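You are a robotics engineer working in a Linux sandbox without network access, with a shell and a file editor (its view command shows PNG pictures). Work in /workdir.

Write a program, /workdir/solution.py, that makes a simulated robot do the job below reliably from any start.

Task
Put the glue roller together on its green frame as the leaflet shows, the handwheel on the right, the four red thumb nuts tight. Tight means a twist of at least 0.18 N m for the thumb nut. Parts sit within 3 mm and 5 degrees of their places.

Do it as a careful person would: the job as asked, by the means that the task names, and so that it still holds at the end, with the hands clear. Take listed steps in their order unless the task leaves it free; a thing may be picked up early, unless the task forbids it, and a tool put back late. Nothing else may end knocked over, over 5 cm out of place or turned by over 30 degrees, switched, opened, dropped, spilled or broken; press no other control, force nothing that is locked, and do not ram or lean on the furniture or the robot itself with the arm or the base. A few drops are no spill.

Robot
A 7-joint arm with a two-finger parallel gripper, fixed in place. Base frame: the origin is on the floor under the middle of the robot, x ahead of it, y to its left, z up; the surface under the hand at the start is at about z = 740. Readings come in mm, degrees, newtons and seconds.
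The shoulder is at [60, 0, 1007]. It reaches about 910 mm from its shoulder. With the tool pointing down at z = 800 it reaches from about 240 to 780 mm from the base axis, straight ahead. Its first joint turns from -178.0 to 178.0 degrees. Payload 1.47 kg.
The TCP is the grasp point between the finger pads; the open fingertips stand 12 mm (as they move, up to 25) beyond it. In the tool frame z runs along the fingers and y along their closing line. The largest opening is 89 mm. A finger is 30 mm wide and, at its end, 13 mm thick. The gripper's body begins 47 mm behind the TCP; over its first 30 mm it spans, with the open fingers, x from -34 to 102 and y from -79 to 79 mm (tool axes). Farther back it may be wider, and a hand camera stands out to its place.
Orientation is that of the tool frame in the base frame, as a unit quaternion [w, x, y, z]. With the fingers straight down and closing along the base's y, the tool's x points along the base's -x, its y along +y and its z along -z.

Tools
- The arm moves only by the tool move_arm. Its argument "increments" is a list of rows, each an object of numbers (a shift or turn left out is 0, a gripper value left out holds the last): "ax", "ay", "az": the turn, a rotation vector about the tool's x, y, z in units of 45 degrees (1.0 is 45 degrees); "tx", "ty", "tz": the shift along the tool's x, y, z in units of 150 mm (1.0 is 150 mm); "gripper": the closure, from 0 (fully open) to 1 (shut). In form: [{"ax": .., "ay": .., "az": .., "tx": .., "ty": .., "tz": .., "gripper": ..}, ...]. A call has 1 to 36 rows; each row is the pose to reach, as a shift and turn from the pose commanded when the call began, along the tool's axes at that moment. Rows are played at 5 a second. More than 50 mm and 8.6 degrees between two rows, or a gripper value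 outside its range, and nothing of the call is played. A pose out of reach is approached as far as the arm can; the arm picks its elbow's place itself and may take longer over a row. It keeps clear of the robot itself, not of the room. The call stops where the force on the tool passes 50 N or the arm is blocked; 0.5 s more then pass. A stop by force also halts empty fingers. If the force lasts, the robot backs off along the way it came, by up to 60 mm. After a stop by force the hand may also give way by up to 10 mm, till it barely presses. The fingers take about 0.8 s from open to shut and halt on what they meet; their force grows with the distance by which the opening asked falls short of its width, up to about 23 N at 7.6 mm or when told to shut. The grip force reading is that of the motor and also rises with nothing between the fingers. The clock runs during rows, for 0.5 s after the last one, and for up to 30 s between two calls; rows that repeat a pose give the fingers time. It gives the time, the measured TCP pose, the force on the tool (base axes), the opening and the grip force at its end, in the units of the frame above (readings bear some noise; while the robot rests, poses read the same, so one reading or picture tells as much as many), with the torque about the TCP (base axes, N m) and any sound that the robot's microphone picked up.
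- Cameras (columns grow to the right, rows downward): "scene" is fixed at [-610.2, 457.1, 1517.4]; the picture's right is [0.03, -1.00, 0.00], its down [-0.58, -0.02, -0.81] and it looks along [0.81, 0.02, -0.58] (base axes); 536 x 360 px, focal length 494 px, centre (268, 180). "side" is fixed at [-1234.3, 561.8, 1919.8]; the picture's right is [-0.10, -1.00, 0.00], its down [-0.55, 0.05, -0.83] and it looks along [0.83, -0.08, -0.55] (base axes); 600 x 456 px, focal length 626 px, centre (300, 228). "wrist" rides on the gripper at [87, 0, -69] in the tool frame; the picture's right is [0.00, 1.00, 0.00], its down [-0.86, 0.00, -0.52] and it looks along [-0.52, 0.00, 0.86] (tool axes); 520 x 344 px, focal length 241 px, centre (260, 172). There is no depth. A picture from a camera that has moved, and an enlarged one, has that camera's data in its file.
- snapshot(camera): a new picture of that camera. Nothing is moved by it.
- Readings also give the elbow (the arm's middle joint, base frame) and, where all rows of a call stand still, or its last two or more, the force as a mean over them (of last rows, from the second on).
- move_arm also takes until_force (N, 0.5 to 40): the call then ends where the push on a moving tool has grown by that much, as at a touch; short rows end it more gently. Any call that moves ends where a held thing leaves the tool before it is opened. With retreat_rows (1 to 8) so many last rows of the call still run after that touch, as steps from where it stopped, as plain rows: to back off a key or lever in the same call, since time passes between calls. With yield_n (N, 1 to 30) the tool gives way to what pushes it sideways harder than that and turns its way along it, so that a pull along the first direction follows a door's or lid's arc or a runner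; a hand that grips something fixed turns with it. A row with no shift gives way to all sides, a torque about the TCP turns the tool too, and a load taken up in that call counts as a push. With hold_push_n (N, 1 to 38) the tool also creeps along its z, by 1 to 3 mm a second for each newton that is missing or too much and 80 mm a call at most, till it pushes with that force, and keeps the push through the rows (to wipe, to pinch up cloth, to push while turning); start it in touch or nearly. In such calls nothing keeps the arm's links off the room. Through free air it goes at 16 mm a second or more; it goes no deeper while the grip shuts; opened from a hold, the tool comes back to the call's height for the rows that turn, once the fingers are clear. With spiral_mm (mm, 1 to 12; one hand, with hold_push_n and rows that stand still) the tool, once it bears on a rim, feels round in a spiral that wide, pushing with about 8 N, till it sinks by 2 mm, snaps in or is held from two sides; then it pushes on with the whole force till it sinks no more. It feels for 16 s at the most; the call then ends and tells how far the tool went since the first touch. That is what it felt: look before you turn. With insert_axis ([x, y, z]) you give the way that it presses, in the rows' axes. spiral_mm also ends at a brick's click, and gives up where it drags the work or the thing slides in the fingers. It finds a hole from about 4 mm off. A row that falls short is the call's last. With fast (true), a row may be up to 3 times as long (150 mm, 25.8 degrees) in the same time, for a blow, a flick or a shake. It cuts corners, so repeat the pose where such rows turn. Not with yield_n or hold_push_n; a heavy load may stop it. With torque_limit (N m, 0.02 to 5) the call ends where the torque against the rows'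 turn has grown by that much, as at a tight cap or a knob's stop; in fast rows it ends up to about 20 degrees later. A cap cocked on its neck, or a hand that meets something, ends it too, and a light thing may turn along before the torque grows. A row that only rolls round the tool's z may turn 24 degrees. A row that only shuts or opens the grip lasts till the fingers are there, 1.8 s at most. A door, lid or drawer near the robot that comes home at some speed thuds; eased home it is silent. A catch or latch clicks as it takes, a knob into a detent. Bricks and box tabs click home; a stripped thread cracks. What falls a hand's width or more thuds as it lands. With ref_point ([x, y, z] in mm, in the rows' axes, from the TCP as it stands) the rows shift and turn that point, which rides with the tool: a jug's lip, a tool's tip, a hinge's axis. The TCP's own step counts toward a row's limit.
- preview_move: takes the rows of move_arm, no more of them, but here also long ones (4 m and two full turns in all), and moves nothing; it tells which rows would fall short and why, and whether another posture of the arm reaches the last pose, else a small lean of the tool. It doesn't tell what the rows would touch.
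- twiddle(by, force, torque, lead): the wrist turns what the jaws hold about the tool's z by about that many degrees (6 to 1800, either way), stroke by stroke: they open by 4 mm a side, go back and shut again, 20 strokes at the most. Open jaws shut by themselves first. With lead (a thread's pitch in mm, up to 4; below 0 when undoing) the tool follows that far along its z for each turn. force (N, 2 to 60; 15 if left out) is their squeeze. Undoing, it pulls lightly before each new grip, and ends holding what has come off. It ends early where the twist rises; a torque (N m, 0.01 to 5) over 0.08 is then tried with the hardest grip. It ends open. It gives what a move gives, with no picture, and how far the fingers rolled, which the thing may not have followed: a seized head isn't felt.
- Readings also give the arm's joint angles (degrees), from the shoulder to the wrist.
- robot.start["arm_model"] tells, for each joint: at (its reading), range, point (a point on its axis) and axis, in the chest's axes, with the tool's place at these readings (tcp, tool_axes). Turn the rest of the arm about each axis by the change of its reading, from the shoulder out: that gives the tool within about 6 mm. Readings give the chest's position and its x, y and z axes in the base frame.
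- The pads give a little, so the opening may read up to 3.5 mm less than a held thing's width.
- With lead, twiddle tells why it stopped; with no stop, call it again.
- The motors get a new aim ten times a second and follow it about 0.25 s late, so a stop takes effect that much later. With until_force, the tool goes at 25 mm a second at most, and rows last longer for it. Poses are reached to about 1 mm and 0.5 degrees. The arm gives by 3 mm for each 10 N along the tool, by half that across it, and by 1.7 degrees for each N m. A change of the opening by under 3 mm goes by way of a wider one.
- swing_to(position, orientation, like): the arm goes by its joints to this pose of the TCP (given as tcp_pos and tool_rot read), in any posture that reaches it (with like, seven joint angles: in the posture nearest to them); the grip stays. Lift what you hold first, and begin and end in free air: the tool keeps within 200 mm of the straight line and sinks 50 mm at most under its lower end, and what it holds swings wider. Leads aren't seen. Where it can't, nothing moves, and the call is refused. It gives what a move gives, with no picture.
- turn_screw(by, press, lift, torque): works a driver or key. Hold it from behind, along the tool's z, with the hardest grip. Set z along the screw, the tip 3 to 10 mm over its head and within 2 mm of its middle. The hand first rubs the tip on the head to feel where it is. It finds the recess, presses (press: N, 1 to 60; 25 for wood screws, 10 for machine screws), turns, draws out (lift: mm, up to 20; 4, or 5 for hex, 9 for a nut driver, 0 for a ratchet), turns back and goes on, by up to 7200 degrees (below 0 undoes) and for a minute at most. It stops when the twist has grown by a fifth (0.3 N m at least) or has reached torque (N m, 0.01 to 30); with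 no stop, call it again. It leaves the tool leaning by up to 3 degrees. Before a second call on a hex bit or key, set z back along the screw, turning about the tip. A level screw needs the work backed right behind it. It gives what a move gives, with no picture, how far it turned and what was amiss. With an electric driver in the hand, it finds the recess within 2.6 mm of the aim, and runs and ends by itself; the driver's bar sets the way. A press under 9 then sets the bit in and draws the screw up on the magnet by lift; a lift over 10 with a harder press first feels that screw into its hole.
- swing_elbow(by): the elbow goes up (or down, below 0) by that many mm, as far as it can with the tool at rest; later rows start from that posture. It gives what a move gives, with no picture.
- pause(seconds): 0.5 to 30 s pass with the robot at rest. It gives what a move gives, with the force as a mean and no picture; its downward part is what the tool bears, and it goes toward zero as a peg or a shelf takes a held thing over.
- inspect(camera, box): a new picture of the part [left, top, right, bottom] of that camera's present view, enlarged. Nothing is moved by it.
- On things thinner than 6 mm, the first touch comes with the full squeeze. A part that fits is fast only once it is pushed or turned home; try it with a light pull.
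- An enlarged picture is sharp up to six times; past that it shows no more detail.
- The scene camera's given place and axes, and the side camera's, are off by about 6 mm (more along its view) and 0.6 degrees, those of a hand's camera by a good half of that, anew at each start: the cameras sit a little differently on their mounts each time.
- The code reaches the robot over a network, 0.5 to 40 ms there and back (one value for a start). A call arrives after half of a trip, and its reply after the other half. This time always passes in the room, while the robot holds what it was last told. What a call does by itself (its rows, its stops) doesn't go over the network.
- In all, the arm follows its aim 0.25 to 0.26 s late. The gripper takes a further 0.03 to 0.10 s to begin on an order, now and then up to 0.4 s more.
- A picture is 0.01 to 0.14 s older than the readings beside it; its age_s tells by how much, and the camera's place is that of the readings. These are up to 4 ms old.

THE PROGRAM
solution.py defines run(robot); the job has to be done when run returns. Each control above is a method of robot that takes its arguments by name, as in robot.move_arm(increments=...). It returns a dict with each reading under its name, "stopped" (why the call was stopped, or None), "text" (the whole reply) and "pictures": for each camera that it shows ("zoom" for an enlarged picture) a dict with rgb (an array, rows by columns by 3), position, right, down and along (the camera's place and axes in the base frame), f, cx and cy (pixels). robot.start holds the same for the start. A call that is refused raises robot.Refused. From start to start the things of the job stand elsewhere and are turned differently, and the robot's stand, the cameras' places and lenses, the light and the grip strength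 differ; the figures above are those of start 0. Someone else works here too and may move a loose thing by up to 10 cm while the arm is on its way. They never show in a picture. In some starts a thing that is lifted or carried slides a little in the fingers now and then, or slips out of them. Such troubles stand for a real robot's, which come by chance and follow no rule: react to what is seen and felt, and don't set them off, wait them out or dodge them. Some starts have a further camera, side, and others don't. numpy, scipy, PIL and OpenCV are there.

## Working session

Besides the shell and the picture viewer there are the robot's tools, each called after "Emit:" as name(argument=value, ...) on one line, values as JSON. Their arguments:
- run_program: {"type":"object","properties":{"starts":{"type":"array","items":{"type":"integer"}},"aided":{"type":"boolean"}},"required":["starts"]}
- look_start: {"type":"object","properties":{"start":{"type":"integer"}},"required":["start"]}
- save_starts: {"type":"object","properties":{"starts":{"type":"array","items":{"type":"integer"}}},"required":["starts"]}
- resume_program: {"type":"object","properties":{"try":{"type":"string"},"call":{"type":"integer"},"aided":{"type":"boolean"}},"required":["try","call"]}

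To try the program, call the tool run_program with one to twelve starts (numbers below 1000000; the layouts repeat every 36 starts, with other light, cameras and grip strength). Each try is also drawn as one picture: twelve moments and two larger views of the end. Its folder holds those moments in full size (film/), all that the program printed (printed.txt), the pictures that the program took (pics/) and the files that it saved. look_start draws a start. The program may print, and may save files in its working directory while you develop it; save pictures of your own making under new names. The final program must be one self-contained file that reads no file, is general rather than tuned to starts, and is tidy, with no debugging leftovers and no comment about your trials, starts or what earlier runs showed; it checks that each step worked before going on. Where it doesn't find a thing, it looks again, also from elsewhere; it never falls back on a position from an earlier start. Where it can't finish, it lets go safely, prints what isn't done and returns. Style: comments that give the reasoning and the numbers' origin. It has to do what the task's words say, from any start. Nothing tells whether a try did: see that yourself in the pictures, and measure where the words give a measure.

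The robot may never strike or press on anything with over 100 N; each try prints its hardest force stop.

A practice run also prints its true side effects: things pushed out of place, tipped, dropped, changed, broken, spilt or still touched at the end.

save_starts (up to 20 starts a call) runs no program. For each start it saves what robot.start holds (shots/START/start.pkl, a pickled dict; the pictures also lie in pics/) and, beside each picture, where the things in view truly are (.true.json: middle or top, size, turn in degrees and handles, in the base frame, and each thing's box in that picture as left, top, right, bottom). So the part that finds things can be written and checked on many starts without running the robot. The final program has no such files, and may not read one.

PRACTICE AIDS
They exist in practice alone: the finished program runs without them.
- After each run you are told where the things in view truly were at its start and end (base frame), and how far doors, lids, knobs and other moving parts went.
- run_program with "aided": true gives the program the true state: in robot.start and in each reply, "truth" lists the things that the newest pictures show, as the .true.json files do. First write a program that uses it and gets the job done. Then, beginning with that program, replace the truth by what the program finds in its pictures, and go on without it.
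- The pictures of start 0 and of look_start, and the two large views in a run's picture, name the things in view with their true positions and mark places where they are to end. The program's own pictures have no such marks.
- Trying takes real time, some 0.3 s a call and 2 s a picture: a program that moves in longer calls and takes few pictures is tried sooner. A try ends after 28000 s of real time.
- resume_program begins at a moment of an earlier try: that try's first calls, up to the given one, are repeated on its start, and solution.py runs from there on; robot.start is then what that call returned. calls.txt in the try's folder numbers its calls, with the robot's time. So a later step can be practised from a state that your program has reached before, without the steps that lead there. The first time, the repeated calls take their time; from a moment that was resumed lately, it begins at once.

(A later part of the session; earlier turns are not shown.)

```bash
cd /workdir && ls && wc -l src/*.py dev/*.py && cat build.sh && cat dev/hook.py && cat dev/drop.py && ls runs
```

```text
__pycache__
build.sh
dev
pics
runs
shots
solution.py
src
start0
   199 src/10_geometry.py
   196 src/20_models.py
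   315 src/30_vision.py
   190 src/40_arm.py
   477 src/50_world.py
   148 src/60_hand.py
   396 src/65_survey.py
   267 src/70_skills.py
   138 src/80_job.py
    21 dev/drop.py
    20 dev/dtest.py
    23 dev/e1.py
    31 dev/e2.py
    17 dev/e3.py
    41 dev/e4.py
    13 dev/e5.py
    10 dev/e6.py
    21 dev/e7.py
     8 dev/e8.py
     5 dev/e9.py
     4 dev/ed.py
    65 dev/explib.py
   108 dev/geo.py
    16 dev/hold2.py
    24 dev/hold3.py
    10 dev/holds.py
   115 dev/hook.py
     7 dev/lv.py
     4 dev/mm.py
    14 dev/mont.py
     4 dev/mv.py
    66 dev/off.py
    68 dev/pfit.py
    15 dev/prof.py
    21 dev/ptest.py
     7 dev/raw.py
    14 dev/stest.py
    14 dev/sutest.py
    12 dev/trhold.py
    15 dev/tri.py
    31 dev/ttest.py
    18 dev/why.py
    12 dev/why2.py
    13 dev/wtest.py
  3213 total
#!/bin/bash
# usage: build.sh [dev files...]  -> solution.py
cd /workdir; cat src/*.py "$@" > solution.py; python3 -m py_compile solution.py
import pickle,time
np.set_printoptions(suppress=True,precision=2,linewidth=200)
KINDS={k.name:k for k in PARTS}
def true_pose(t):
    k=KINDS[t['name']]; return pose(t['centre'],(0,0,t['yaw']))@pose(-k.shape.middle)
WOODEN_RESTS=[CRADLE,REST_UNDER[WIPER],REST_UNDER[BRIDGE],FEED_REST]
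def true_world(truth,F):
    W=World(Thing(FRAME,F))
    for t in truth:
        if t['name'] in KINDS: W.things.append(Thing(KINDS[t['name']],true_pose(t)))
    for k,p in zip([0,0,1,2,3],[(-280,-80),(-280,5),(0,120),(360,100),(400,-45)]): W.things.append(Thing(WOODEN_RESTS[k],F@pose((*p,0))))
    W.clutter=place(F,[(x,158+z*.305,z) for x in range(-575,-140,5) for z in range(0,295,5)])
    W.walls=[(F[:3,1],F[:3,1]@F[:3,3]+295),(F[:3,0],F[:3,0]@F[:3,3]+726)]
    W.top=np.array([[-620,640],[-160,270.]])
    return W
def frame_of(truth):
    w=[t for t in truth if t['name']=='orange wiper bar'][0]
    return pose([*w['centre'][:2],740],(0,0,w['yaw']))@pose((0,-120,0))
NPIC=[0]
def keep(view,items,name,others=()):
    im=np.ascontiguousarray(np.clip(view.rgb/view.balance,0,255).astype('uint8'))
    for sh,T in items:
        P=place(T,sh.points[sh.edges_seen(place(inv(T),view.eye),900)]); P=P[view.shows(P,others)]
        for q in view.project(P): cv2.circle(im,(int(round(q[0]*8)),int(round(q[1]*8))),5,(255,0,255),-1,cv2.LINE_AA,3)
    cv2.imwrite(f'v{NPIC[0]:03d}_{name}.jpg',im[...,::-1]); note('#v',NPIC[0]); NPIC[0]+=1
def d6(T): return np.r_[T[:3,3],turn_of(T)].round(1).tolist()
def note(*a): print('  ',*[round(float(x),2) if isinstance(x,(float,np.floating)) else x for x in a])
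_go=Arm.go
def _go2(self,goal,**o):
    a=self.aim.copy()
    try: return _go(self,goal,**o)
    except Trouble as e:
        note('GO FAILED',str(e),'from',a[:3,3],heading_and_lean(a),'to',goal[:3,3],heading_and_lean(goal),'posture',self.posture(goal),'at',self.at[:3,3],heading_and_lean(self.at),self.reply['joint angles'],self.force,self.gap); raise
Arm.go=_go2

_read=Arm.read; STAT=dict(aside=0,swings=0,back=0)
def _read2(self,reply):
    r=_read(self,reply)
    if hasattr(self,'span'):
        STAT['aside']=max(STAT['aside'],round(self.elbow_aside())); STAT['back']=max(STAT['back'],round(float(self.posture(self.at).behind)))
        t=reply.get('text','')
        for l in t.split('\n'):
            if any(w in l.lower() for w in ('sound','heard','thud','crack','click')) and not l.startswith('truth'): note('SOUND',l[:150])
        if reply.get('stopped') and 'as much as was asked' not in reply['stopped'] and 'push' not in reply['stopped'] and 'touch' not in reply['stopped'] and 'twist' not in reply['stopped']: note('STOP',reply['stopped'][:170],'gap',self.gap,self.at[:3,3])
    return r
Arm.read=_read2
_re=Arm.raise_elbow
def _re2(self):
    a=self.elbow_aside(); _re(self)
    if a>70: STAT['swings']+=1; note('elbow',a,'->',self.elbow_aside())
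Arm.raise_elbow=_re2
_survey=Surveyor.survey
def _survey2(self):
    _survey(self); note('found',len(self.world.things),'lacks',[k.name for k in PARTS if self.world.lacks(k)],d6(self.mount))
Surveyor.survey=_survey2
_find=Surveyor.find
def _find2(self,kinds,near,**o):
    old=list(self.world.things); _find(self,kinds,near,**o)
    note('FIND',[k.name for k in kinds],'->',[(t.kind.name,d6(inv(self.world.frame.T)@t.T)) for t in self.world.things if t not in old])
Surveyor.find=_find2
_run=run
LOG=[]
def note(*a):
    s=' '.join(str(round(float(x),2) if isinstance(x,(float,np.floating)) else x) for x in a); LOG.append(s)
    with open('log.txt','a') as f: f.write(s+'\n')
_print=print
def print(*a): note('PRINT',*a); _print(*a)

import io,os
ALLK={k.name:k for k in PARTS+[FRAME]+WOODEN_RESTS}
def dump_state(job,path):
    W=job.world; th=lambda t:{**t.__dict__,'kind':t.kind.name}
    pickle.dump(dict(frame=th(W.frame),things=[th(t) for t in W.things],world={k:v for k,v in W.__dict__.items() if k not in('frame','things')},
        job={k:v for k,v in job.__dict__.items() if k in('mount','balance','uncovered')},arm={k:v for k,v in job.arm.__dict__.items() if k not in('robot','reply')}),open(path,'wb'))
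def load_state(job,path):
    S=pickle.load(open(path,'rb'))
    def th(d):
        t=Thing(ALLK[d['kind']],d['T']); t.__dict__.update({**d,'kind':t.kind}); return t
    job.world=World(th(S['frame'])); job.world.things=[th(d) for d in S['things']]; job.world.__dict__.update(S['world']); job.__dict__.update(S['job']); job.arm.__dict__.update(S['arm'])
NREC=[0]
def record(tag,job,what,views):
    W=job.world; th=lambda t:{**t.__dict__,'kind':t.kind.name}
    vs=[{**{k:v for k,v in w.__dict__.items() if k not in('rgb','maps','fingers')},'rgb':cv2.imencode('.png',np.clip(w.rgb/w.balance+.5,0,255).astype('uint8'))[1],'fingers':[(round(w.gap),T) for _,T in w.fingers]} for w in views]
    pickle.dump(dict(frame=th(W.frame),things=[th(t) for t in W.things],world={k:v for k,v in W.__dict__.items() if k not in('frame','things')},
        what=W.things.index(what) if isinstance(what,Thing) else [k.name for k in what],views=vs,at=job.arm.at,hold=job.hold,width=getattr(job,'width',0),truth=job.robot.truth),open(f'rec{NREC[0]:03d}_{tag}.pkl','wb'))
    note('#v rec',NREC[0]); NREC[0]+=1
_shoot=Hand.shoot
def _shoot2(self,*a,**k):
    v=_shoot(self,*a,**k); v.gap=self.arm.gap; return v
Hand.shoot=_shoot2
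class Timed:
    def __init__(s,r): s.r=r; s.t=Counter(); s.n=Counter(); s.start=r.start; s.truth=None; s.Refused=r.Refused
    def __getattr__(s,k):
        def f(**a):
            t=time.time()
            try:
                r=getattr(s.r,k)(**a)
                if k=='inspect': s.truth=r.get('truth')
                return r
            finally: s.t[k]+=time.time()-t; s.n[k]+=1
        return f
_do=Job.do; SKIP=[0]
def _do2(self,step):
    i=STEPS.index(step)
    if i<SKIP[0]: return
    dump_state(self,f'state{i}.pkl'); note('checkpoint',i,'call',sum(self.robot.n.values()),'real',round(time.time()-T0)); return _do(self,step)
Job.do=_do2
T0=time.time()
def run(robot):
    robot=Timed(robot)
    if 'RESUME' in globals():
        path,SKIP[0],start=RESUME; robot.start={**pickle.load(open(f'/workdir/shots/{start%36}/start.pkl','rb')),**{k:v for k,v in robot.start.items() if k!='pictures'}}
        Surveyor.survey=lambda self:load_state(self,f'/workdir/{path}/state{SKIP[0]}.pkl')
    try: _run(robot)
    finally: _print(STAT,round(time.time()-T0),{k:(robot.n[k],round(v)) for k,v in robot.t.items()})

# dev only: let go of things on purpose, to practise recovery
_take=Fitter.take; DROPS=Counter()
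def _take2(self,plan):
    _take(self,plan)
    if not hasattr(self,'rng'): self.rng=np.random.default_rng(int(abs(self.robot.start['tcp_pos'][0]*10)))
    k=plan.thing.kind; rng=self.rng
    p={BRASS:.35,TROUGH:.4,STEEL:.3,FEED:.4,WIPER:.6,SPACER:.3,RUBBER:.3,BLACK:.3,BRIDGE:.3,NUT:.25}[k]
    if DROPS[k]>=1 or rng.random()>p: return
    DROPS[k]+=1; mode=rng.choice(['lift','lift','top','mid'])
    if k.rolls or k is FEED: mode='lift'
    if mode!='lift':
        T=self.way_out(self.arm.aim,self.world.space(self.held))[1]
        self.travel(T)
        if mode=='mid':
            P=pose((plan.goal-T)[:3,3]*[1,1,0]*rng.uniform(.2,.5))@T
            if self.arm.reaches(P) and self.world.space(self.held).free(self.boxes(),P,10): self.arm.go(P)
    self.arm.go(self.arm.aim@spin(1,rng.uniform(-7,7))@spin(0,rng.uniform(-5,5)))
    note('DROP',k.name,mode,d6(inv(self.world.frame.T)@self.arm.at@self.hold))
    self.arm.fingers(self.width+12); self.arm.fingers(0); self.carry()
Fitter.take=_take2
003_start0
004_start4
005_start4
006_start4
007_start4
008_start0
008_start16
008_start6
008_start8
009_start0
010_start1
011_start1
011_start2
012_start1
013_start1
014_start1
015_start1
016_start1
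017_start16
017_start6
018_start16
019_start38
019_start44
019_start47
019_start52
019_start58
019_start61
019_start68
019_start71
020_start42
020_start52
021_start42
021_start43
021_start52
021_start66
022_start101
022_start107
022_start52
022_start66
022_start74
022_start79
022_start83
022_start87
022_start92
022_start94
022_start96
022_start98
023_start107
023_start112
023_start53
023_start63
023_start74
023_start84
023_start96
023_start98
```

```bash
cd /workdir && cat src/80_job.py
```

```text
# ---------------------------------------------------------------- the job

class Job(Fitter):
    """Works through the leaflet, and puts right what goes wrong on the way."""

    def do(self, step):
        trouble, troubles = None, 0
        for _ in range(60):
            try:
                if trouble:
                    self.recover(trouble)
                    trouble = None
                if self.advance(step):
                    return
            except (Trouble, self.robot.Refused) as new:
                print(f"{step.kind.name}: {new}")
                trouble, troubles = new, troubles + (4 if isinstance(new, NoRoom) else 1)
                if troubles >= 12:
                    break
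        raise Failure(f"the {step.kind.name} could not be fitted")

    def advance(self, step):
        """One look or move toward a step; returns whether it is done."""
        world, kind = self.world, step.kind
        self.unwind()
        parts = [t for t in world.loose() if t.kind is kind]
        if not parts:
            self.find([kind], self.uncovered)
            if not any(t.kind is kind for t in world.loose()):
                raise Failure(f"no {kind.name} is to be seen")
            return False
        for thing in parts:
            if step.is_over_seat(thing, world) and (kind is NUT or not thing.examined):
                thing.home = self.check_seat(step, thing) if kind is not NUT else self.screw_on(step, thing)
                return thing.home
        unsure = [t for t in world.loose() if t.strayed]
        if unsure or not any(t.examined for t in parts):
            self.examine(min(unsure or parts, key=lambda t: t.kind.turns(t.T)))
            return False
        plan, to_seat = plan_step(self.arm, world, step)
        if not plan.thing.examined:
            self.examine(plan.thing)
            return False
        note('plan', plan.thing.kind.name, 'seat' if to_seat else 'aside', plan.cost, plan.play, plan.grip.width)
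        origin = plan.thing.middle
        if not plan.grip.width:
            self.drag(plan)
        elif to_seat:
            self.take(plan)
            self.insert(step, plan.goal)
        else:
            self.take(plan)
            self.set_down(plan.goal)
        if plan.thing.kind is FEED:
            self.look_under(origin)
        return False

    def look_under(self, spot):
        """The feed table may have hidden small parts, and those it lay on may have shifted."""
        world = self.world
        self.uncovered = spot
        under = [t for t in world.loose() if norm((t.middle - spot)[:2]) < FEED.radius + 15 and t.kind.radius < 25]
        world.things = [t for t in world.things if t not in under]
        if any(map(world.lacks, PARTS)):
            self.find([kind for kind in PARTS for _ in range(world.lacks(kind))], spot, fallen=False)

    def screw_on(self, step, nut):
        if not nut.examined:
            self.check_seat(step, nut)
        nut.examined = False
        twist = self.tighten(nut)
        if not self.check_seat(step, nut) or twist < TIGHT:
            raise Trouble(f"a thumb nut is not down and tight; it bore {twist:.2f} N m")
        return True

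    def recover(self, trouble):
        """Draws back, frees the hand, and finds what has gone astray."""
        arm, world, thing = self.arm, self.world, self.held
        lost = [t for t in getattr(trouble, "things", []) if t in world.things]
        near = lost[0].middle if lost else arm.at[:3, 3]
        world.things = [t for t in world.things if t not in lost]
        if thing and not self.holding():
            thing.T, self.held = arm.at @ self.hold, None
            for other in world.loose():  # it may have struck these
                if norm((other.middle - thing.middle)[:2]) < thing.kind.radius + other.kind.radius + 50:
                    other.examined, other.strayed = False, True
            if not any(step.kind is thing.kind and step.is_over_seat(thing, world) for step in STEPS):
                world.things.remove(thing)
                lost.append(thing)
        if arm.at[2, 3] < world.level + CRUISE + 60:
            self.shift(40 * UP, stride=3, until_force=15)
        if self.held:
            self.put_away()
        if lost:
            self.find([t.kind for t in lost], near)

    def put_away(self):
        """Sets the held thing down, as it is held, in a free place."""
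        arm, world, thing = self.arm, self.world, self.held
        space, boxes = world.space(thing), hand_boxes(self.width, RELEASE_PLAY)
        for goals in [goals for turns in range(3) for goals in free_places(arm, world, thing, turns)]:
            tools = np.array([goal @ inv(self.hold) for goal in goals])
            costs = posture_costs(arm, tools)
            for i in np.argsort(costs)[:np.isfinite(costs).sum()]:
                if space.lift_needed(boxes, tools[i], 1.5) < 4:
                    return self.set_down(goals[i])
        self.set_down(thing.T)

    def stand_clear(self):
        """Frees the hand, if it still holds something, and takes it up out of the way."""
        try:
            if self.holding():
                self.put_away()
            self.held = None
            if self.world:
                for T in self.way_out(self.arm.aim, self.world.space()):
                    self.arm.go(T, stride=15)
                self.open_wide()
        except (Failure, self.robot.Refused) as trouble:
            print(f"Could not take the hand clear: {trouble}")


def run(robot):
    job, todo = Job(robot), list(STEPS)
    try:
        job.survey()
        job.uncovered = job.world.frame.middle
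        while todo:
            note('==', todo[0].kind.name, job.arm.reply['time'])
            job.do(todo[0])
            todo.pop(0)
        # Tightening one nut may have eased the other on its bridge bar.
        twists = [job.tighten(t) for t in job.world.things if t.kind is NUT]
        print("The glue roller is together; the thumb nuts bore", ", ".join(f"{t:.2f}" for t in twists), "N m.")
    except (Failure, robot.Refused) as trouble:
        print(f"Stopped: {trouble}. Not done:", ", ".join(s.kind.name for s in todo) or "the nuts' last check")
    job.stand_clear()
```

```bash
cd /workdir && cat src/10_geometry.py src/40_arm.py
```

```text
import itertools
import re
from collections import Counter, namedtuple
from functools import cached_property, lru_cache, reduce

import cv2
import numpy as np
from numpy.linalg import inv, norm
from scipy.ndimage import binary_opening, gaussian_filter, gaussian_filter1d, maximum_filter, median_filter
from scipy.spatial.transform import Rotation


class Failure(Exception):
    """The job can't go on; the text says what was seen or felt."""


class Trouble(Failure):
    """Something did not work out, but another try may."""


class Lost(Trouble):
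    """These things are not where they were believed to be."""

    def __init__(self, things, text):
        super().__init__(text)
        self.things = things


class NoRoom(Lost):
    """By what is believed of these things, no move gets on."""


# ---------------------------------------------------------------- geometry
# Poses are 4 x 4 matrices; lengths are in mm and angles in degrees.

UP = np.array([0, 0, 1.])


def pose(shift=(0, 0, 0), turn=(0, 0, 0)):
    T = np.eye(4)
    T[:3, :3] = Rotation.from_rotvec(turn, degrees=True).as_matrix()
    T[:3, 3] = shift
    return T


def spin(axis, angle):
    return pose(turn=np.eye(3)[axis] * angle)


def raised(T, dz):
    return pose((0, 0, dz)) @ T


def about(point, turn):
    return pose(point) @ turn @ pose(-np.asarray(point))


def turn_of(T):
    return Rotation.from_matrix(T[:3, :3]).as_rotvec(degrees=True)


def place(T, points):
    return np.asarray(points, float) @ T[:3, :3].T + T[:3, 3]


def wrap(angle):
    return (angle + 180) % 360 - 180


def bearing(v):
    return np.degrees(np.arctan2(v[1], v[0]))


def some(rows, n):
    """At most n of the rows, evenly spread."""
    return rows[::len(rows) // n + 1]


def best_of(scored):
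    return max(scored, key=lambda pair: pair[0], default=(0, None))


def ring(centre, radius, n):
    a = np.arange(n) * 2 * np.pi / n
    return np.c_[np.cos(a), np.sin(a)] * radius + centre


class Prism:
    """A convex outline drawn out along one axis. The lengthwise edges of a
    round one show only where they form its silhouette."""

    def __init__(self, outline, span, axis=2, round_=False):
        outline, n = np.array(outline, float), len(outline)
        order = np.roll([0, 1, 2], axis + 1)
        self.corners = np.vstack([np.c_[outline, np.full(n, z)] for z in sorted(span)])[:, order]
        e = np.roll(outline, -1, 0) - outline
        sides = np.c_[e[:, 1], -e[:, 0], np.zeros(n)] / norm(e, axis=1)[:, None]
        self.normals = np.vstack([sides, [[0, 0, -1], [0, 0, 1]]])[:, order]
        self.offsets = (self.corners @ self.normals.T).max(0)
        self.edges = []  # two corners, two faces, silhouette only
        for i in range(n):
            j = (i + 1) % n
            self.edges += [(i, j, i, n, False), (i + n, j + n, i, n + 1, False),
                           (j, j + n, i, j, round_)]


def spans(*sizes):
    """Each size is a (from, to) pair, or a half width about zero."""
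    return np.array([sorted(s) if np.ndim(s) else (-s, s) for s in sizes], float)


def box(x, y, z):
    (x0, x1), (y0, y1), span = spans(x, y, z)
    return Prism([(x0, y0), (x1, y0), (x1, y1), (x0, y1)], span)


def rod(centre, radius, span, axis=2, sides=None):
    return Prism(ring(centre, radius, sides or (32 if radius > 10 else 16)), span, axis, True)


class Shape:
    """Convex solids joined into one body, with points along its edges to
    match pictures and points all over it to keep clear of. A rounded one
    shows no upright edges."""

    def __init__(self, solids, holes=(), step=2.0, rounded=False):
        self.solids = solids
        self.normals = np.vstack([s.normals for s in solids])
        self.offsets = np.concatenate([s.offsets for s in solids])
        self.first = np.cumsum([0] + [len(s.offsets) for s in solids[:-1]])
        corners = np.vstack([s.corners for s in solids])
        self.low, self.high = corners.min(0), corners.max(0)
        self.middle = (self.low + self.high) / 2
        self.corners = np.array(list(itertools.product(*zip(self.low, self.high))))
        rows = []
        for s in solids:
            for i, j, f, g, round_ in s.edges:
                a, e = s.corners[i], s.corners[j] - s.corners[i]
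                n = max(1, int(norm(e) / step))
                rows += [[*(a + e * (k + .5) / n), *(e / norm(e)), *s.normals[f], *s.normals[g], round_]
                         for k in range(n)]
        rows = np.array(rows)
        P, n1, n2 = rows[:, :3], rows[:, 6:9], rows[:, 9:12]
        # Where solids meet flush, their edges are none of the body's. Of the
        # three quadrants round an edge, none (ridge) or two (groove) are filled.
        filled = sum(self.contains(P + .05 * d).astype(int) for d in (n1 - 1.5 * n2, n2 - 1.5 * n1, n1 + n2))
        square = np.abs((n1 * n2).sum(1)) < .2
        groove = square & (filled == 2)
        keep = groove | np.where(square, filled == 0, ~self.contains(P + .05 * (n1 + n2)))
        keep &= np.abs(rows[:, 5]) * rounded < .5
        rims = [[x + r * c, y + r * s, z, -s, c, 0, 0, 0, up, 0, 0, up, False]
                for x, y, z, r, up in holes for c, s in ring((0, 0), 1, 20)]
        rows = np.vstack([rows[keep], np.reshape(rims, (-1, 13))])
        self.points, self.tangents = rows[:, :3], rows[:, 3:6]
        self.n1, self.n2, self.round = rows[:, 6:9], rows[:, 9:12], rows[:, 12] > 0
        self.outward = (self.n1 + self.n2) / (1 + (self.n1 * self.n2).sum(1, keepdims=True))
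        self.groove = np.r_[groove[keep], np.zeros(len(rims), bool)]
        self.skin = self._skin(max(3.0, step))

    def _skin(self, step):
        """Points on the faces, one to a cell of the given size."""
        found = [self.points]
        for s in self.solids:
            low, high = s.corners.min(0), s.corners.max(0)
            axes = [np.linspace(a, b, int((b - a) / step) + 2) for a, b in zip(low, high)]
            grid = np.stack(np.meshgrid(*axes), -1).reshape(-1, 3)
            depth = (grid @ s.normals.T - s.offsets).max(1)
            found.append(grid[(depth < .01) & (depth > -step / 2)])
        found = np.vstack(found)
        return found[np.unique(np.round(found / step), axis=0, return_index=True)[1]]

    def distance(self, points):
        """About how far each point is outside the body; below 0 inside."""
        return np.maximum.reduceat(points @ self.normals.T - self.offsets, self.first, axis=1).min(1)

    def contains(self, points):
        return self.distance(points) < 0

    def first_hit(self, eye, rays):
        """How far each ray goes from eye till it meets the body; a million if it misses."""
        slope = rays @ self.normals.T
        slope[np.abs(slope) < 1e-9] = 1e-9
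        t = (self.offsets - .02 - self.normals @ eye) / slope
        enter = np.maximum.reduceat(np.where(slope < 0, t, 0), self.first, axis=1)
        leave = np.minimum.reduceat(np.where(slope > 0, t, 1e6), self.first, axis=1)
        return np.where(enter < leave, enter, 1e6).min(1)

    def hides(self, eye, points):
        """Which points lie behind the body, seen from eye."""
        length = norm(points - eye, axis=1)
        return self.first_hit(eye, (points - eye) / length[:, None]) < length - .4

    def edges_seen(self, eye, most):
        """Up to `most` of the edge points that show from eye."""
        f1, f2 = [(n * (eye - self.points)).sum(1) > 0 for n in (self.n1, self.n2)]
        i = some(np.flatnonzero(np.where(self.round, f1 != f2, f1 | f2 | self.groove)), most)
        return i[~self.hides(eye, self.points[i])]


# ---------------------------------------------------------------- the arm

DOWN = pose(turn=(0, 180, 0))  # tool pointing down, its camera looking along +x
TWIST_LIMIT = 150              # of the last joint's 175; the rest is for the elbow's own choice
LEAST_BEND = 26                # of the wrist, whose joint reads 11 less; nearly straight, it may flip over
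FOREARM_ROOM = 80              # the wrist's housing reaches 71 mm from its middle
ELBOW_ROOM = 160               # behind the shoulder: the robot's stand is that wide, a wall may be next


Posture = namedtuple("Posture", "stretch twist behind bend")


def dot(a, b):
    return (a * b).sum(-1, keepdims=True)


def across(v, axis):
    """The direction of what is left of v square to the axis."""
    v = v - dot(v, axis) * axis / dot(axis, axis)
    return v / np.sqrt(dot(v, v) + 1e-12)


def heading_and_lean(T):
    """Splits a tool pose into a turn about the vertical and a lean after it."""
    q = Rotation.from_matrix((T @ DOWN)[:3, :3]).as_quat()
    heading = np.degrees(2 * np.arctan2(q[2], q[3]))
    return heading, turn_of(spin(2, -heading) @ T @ DOWN)


def tool_pose(position, heading, lean=(0, 0, 0)):
    return pose(position, (0, 0, heading)) @ pose(turn=lean) @ DOWN


class Arm:
    """Moves the tool along straight lines and keeps track of its aim."""

    def __init__(self, robot):
        self.robot = robot
        self.closure = 0.0
        self.read(robot.start)
        self.aim, self.moves = self.at.copy(), 1
        model = robot.start["arm_model"]
        joints, tcp = np.array(model["point"]), np.array(model["tcp"])
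        along = np.array(model["tool_axes"])[2]
        self.shoulder = joints[1] + robot.start["chest position"]
        self.span = norm(joints[3] - joints[1]) + norm(joints[5] - joints[3])
        self.hand_length = (tcp - joints[5]) @ along
        self.wrist_offset = norm(np.cross(tcp - joints[5], along))

    def read(self, reply):
        self.reply = reply
        w, x, y, z = reply["tool_rot"]
        self.at = pose(reply["tcp_pos"], Rotation.from_quat([x, y, z, w]).as_rotvec(degrees=True))
        self.gap = reply["finger_gap"]
        self.force = np.array(reply.get("mean force", reply["contact_force"]))
        return reply

    def skeleton(self, T):
        """At a tool pose, or at each of many, with the elbow on top: where wrist
        and elbow are from the shoulder, and the way from the wrist to the tool's axis."""
        z = T[..., :3, 2]
        hand = T[..., :3, 3] - self.hand_length * z - self.shoulder
        out = across(hand, z)
        # The wrist's offset lies in the plane of forearm and tool axis, and
        # the forearm depends on it in turn: a few rounds settle both.
        for _ in range(4):
            wrist = hand - self.wrist_offset * out
            bend = np.sqrt(np.maximum(self.span ** 2 - dot(wrist, wrist), 0)) / 2
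            elbow = .46 * wrist + across(UP, wrist) * bend  # the upper arm is 46 % of the span
            out = across(wrist - elbow, z)
        return wrist, elbow, out

    def posture(self, T):
        """How far the arm is stretched there (1 is straight), the last joint's angle,
        how far the elbow stands out behind the shoulder, and the wrist's bend."""
        wrist, elbow, out = self.skeleton(T)
        twist = -np.degrees(np.arctan2(dot(out, T[..., :3, 1]), dot(out, T[..., :3, 0])))
        bend = np.degrees(np.arctan2(dot(wrist - elbow, out), dot(wrist - elbow, T[..., :3, 2])))
        return Posture(norm(wrist, axis=-1) / self.span, twist[..., 0], -dot(elbow, across(wrist, UP))[..., 0], bend[..., 0])

    def clears(self, T, space):
        """Whether the forearm is free at a tool pose; it comes low when the tool leans outward."""
        wrist, elbow, _ = self.skeleton(T)
        return space.distance_to_line(self.shoulder + wrist, self.shoulder + elbow) > FOREARM_ROOM

    def reaches(self, T, ease=0):
        """With ease 1, the limits are those for poses that are only passed through."""
        stretch, twist, behind, bend = self.posture(T)
        return ((.3 < stretch) & (stretch < .985 + .005 * ease) & (np.abs(twist) < TWIST_LIMIT + 12 * ease)
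                & (behind < ELBOW_ROOM + 10 * ease) & (bend > 10))

    def turns_freely(self, T):
        return self.reaches(T, ease=1) & (self.posture(T).bend > LEAST_BEND)

    def drawn_in(self, T, by):
        """The pose shifted level toward the shoulder."""
        return pose(by * across(self.shoulder - T[:3, 3], UP)) @ T

    def play(self, path, **options):
        """One move_arm call through these poses; returns why it stopped, if it did."""
        rows = []
        for T in path:
            step = inv(self.aim) @ T
            values = [*step[:3, 3] / 150, *turn_of(step) / 45, self.closure]
            rows.append(dict(zip(("tx", "ty", "tz", "ax", "ay", "az", "gripper"), map(float, values))))
        length = norm(path[-1][:3, 3] - self.aim[:3, 3])
        stopped = self.read(self.robot.move_arm(increments=rows, **options))["stopped"]
        miss = inv(path[-1]) @ self.at
        if stopped or norm(miss[:3, 3]) > 6 or norm(turn_of(miss)) > 2:
            self.lose_aim()
        elif length > 1 and norm(self.force) < 4:
            # Each move lands about half a millimetre from its aim, at random:
            # a running mean of the misses tells where the aim really is. After
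            # a long move, along axes known to 0.2 degrees, the reading tells more.
            self.moves += 1
            share = max(1 / self.moves, .15)
            self.aim = path[-1] @ pose(miss[:3, 3] * np.clip(length / 400, share, 1), turn_of(miss) * share)
        else:
            self.aim = path[-1]
        return stopped

    def lose_aim(self):
        self.aim, self.moves = self.at.copy(), 1

    def line(self, start, goal, stride, swing):
        """Poses on the way to the goal, turning the way round that the last joint allows."""
        (h0, lean0), (h1, lean1) = heading_and_lean(start), heading_and_lean(goal)
        shift, short = goal[:3, 3] - start[:3, 3], wrap(h1 - h0)

        def along(turn, n):
            return [tool_pose(start[:3, 3] + shift * s, h0 + turn * s, lean0 + (lean1 - lean0) * s)
                    for s in np.arange(1, n + 1) / n]

        def wraps(turn):
            return np.abs(np.diff(self.posture(np.array([start] + along(turn, 12))).twist)).max() > 180

        turn = next((t for t in (short, short - 360, short + 360) if not wraps(t)), short)
        return along(turn, int(max(norm(shift) / stride, (abs(turn) + norm(lean1 - lean0)) / swing)) + 1)

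    def move(self, goal, stride=40, swing=8, **options):
        """Goes to the goal in a line; returns why it stopped short, if it did."""
        for _ in range(30):
            path = self.line(self.aim, goal, stride, swing)
            # Under half a turn to a call keeps each row's rotation vector unambiguous.
            most = 20 if stride > 5 else 33
            stopped = self.play(path[:most] + [path[:most][-1]] * 3, **options)
            if stopped or len(path) <= most:
                return stopped
        return "no headway"

    def go(self, goal, **options):
        """A move through free air, which has to arrive."""
        for _ in range(3):
            stopped = self.move(goal, **options)
            # An arm that lags while its elbow shifts is told as blocked too, but by nothing.
            if stopped and not ("blocked;" in stopped and norm(self.force) < 8):
                raise Trouble(f"the arm was stopped: {stopped}")
            if norm(self.at[:3, 3] - goal[:3, 3]) < 3 and norm(turn_of(inv(goal) @ self.at)) < 1.5:
                return
            self.lose_aim()
        raise Trouble("the arm fell short of a pose")

    def elbow_aside(self):
        wrist = self.at[:3, 3] - self.hand_length * self.at[:3, 2] - self.shoulder
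        return abs(np.cross(UP, wrist) @ (self.reply["elbow"] - self.shoulder)) / norm(wrist[:2])

    def raise_elbow(self):
        """Left to itself the elbow drifts to the side, toward the room."""
        if self.elbow_aside() > 70:
            self.read(self.robot.swing_elbow(by=100))
            self.lose_aim()

    def unwind(self):
        for _ in range(2):
            self.read(self.robot.swing_elbow(by=100))
        a, b, c, *rest = self.reply["joint angles"]
        self.read(self.robot.swing_to(position=list(self.reply["tcp_pos"]), orientation=list(self.reply["tool_rot"]),
                                      like=[float(wrap(a + c)), 0, 0, rest[0], 0, rest[2], 0]))
        self.lose_aim()

    def fingers(self, gap):
        self.closure = float(np.clip(1 - gap / OPENING, 0, 1))
        self.play([self.aim] * 5)

    def twiddle(self, **options):
        stopped = self.read(self.robot.twiddle(**options))["stopped"]
        self.lose_aim()
        return stopped
```

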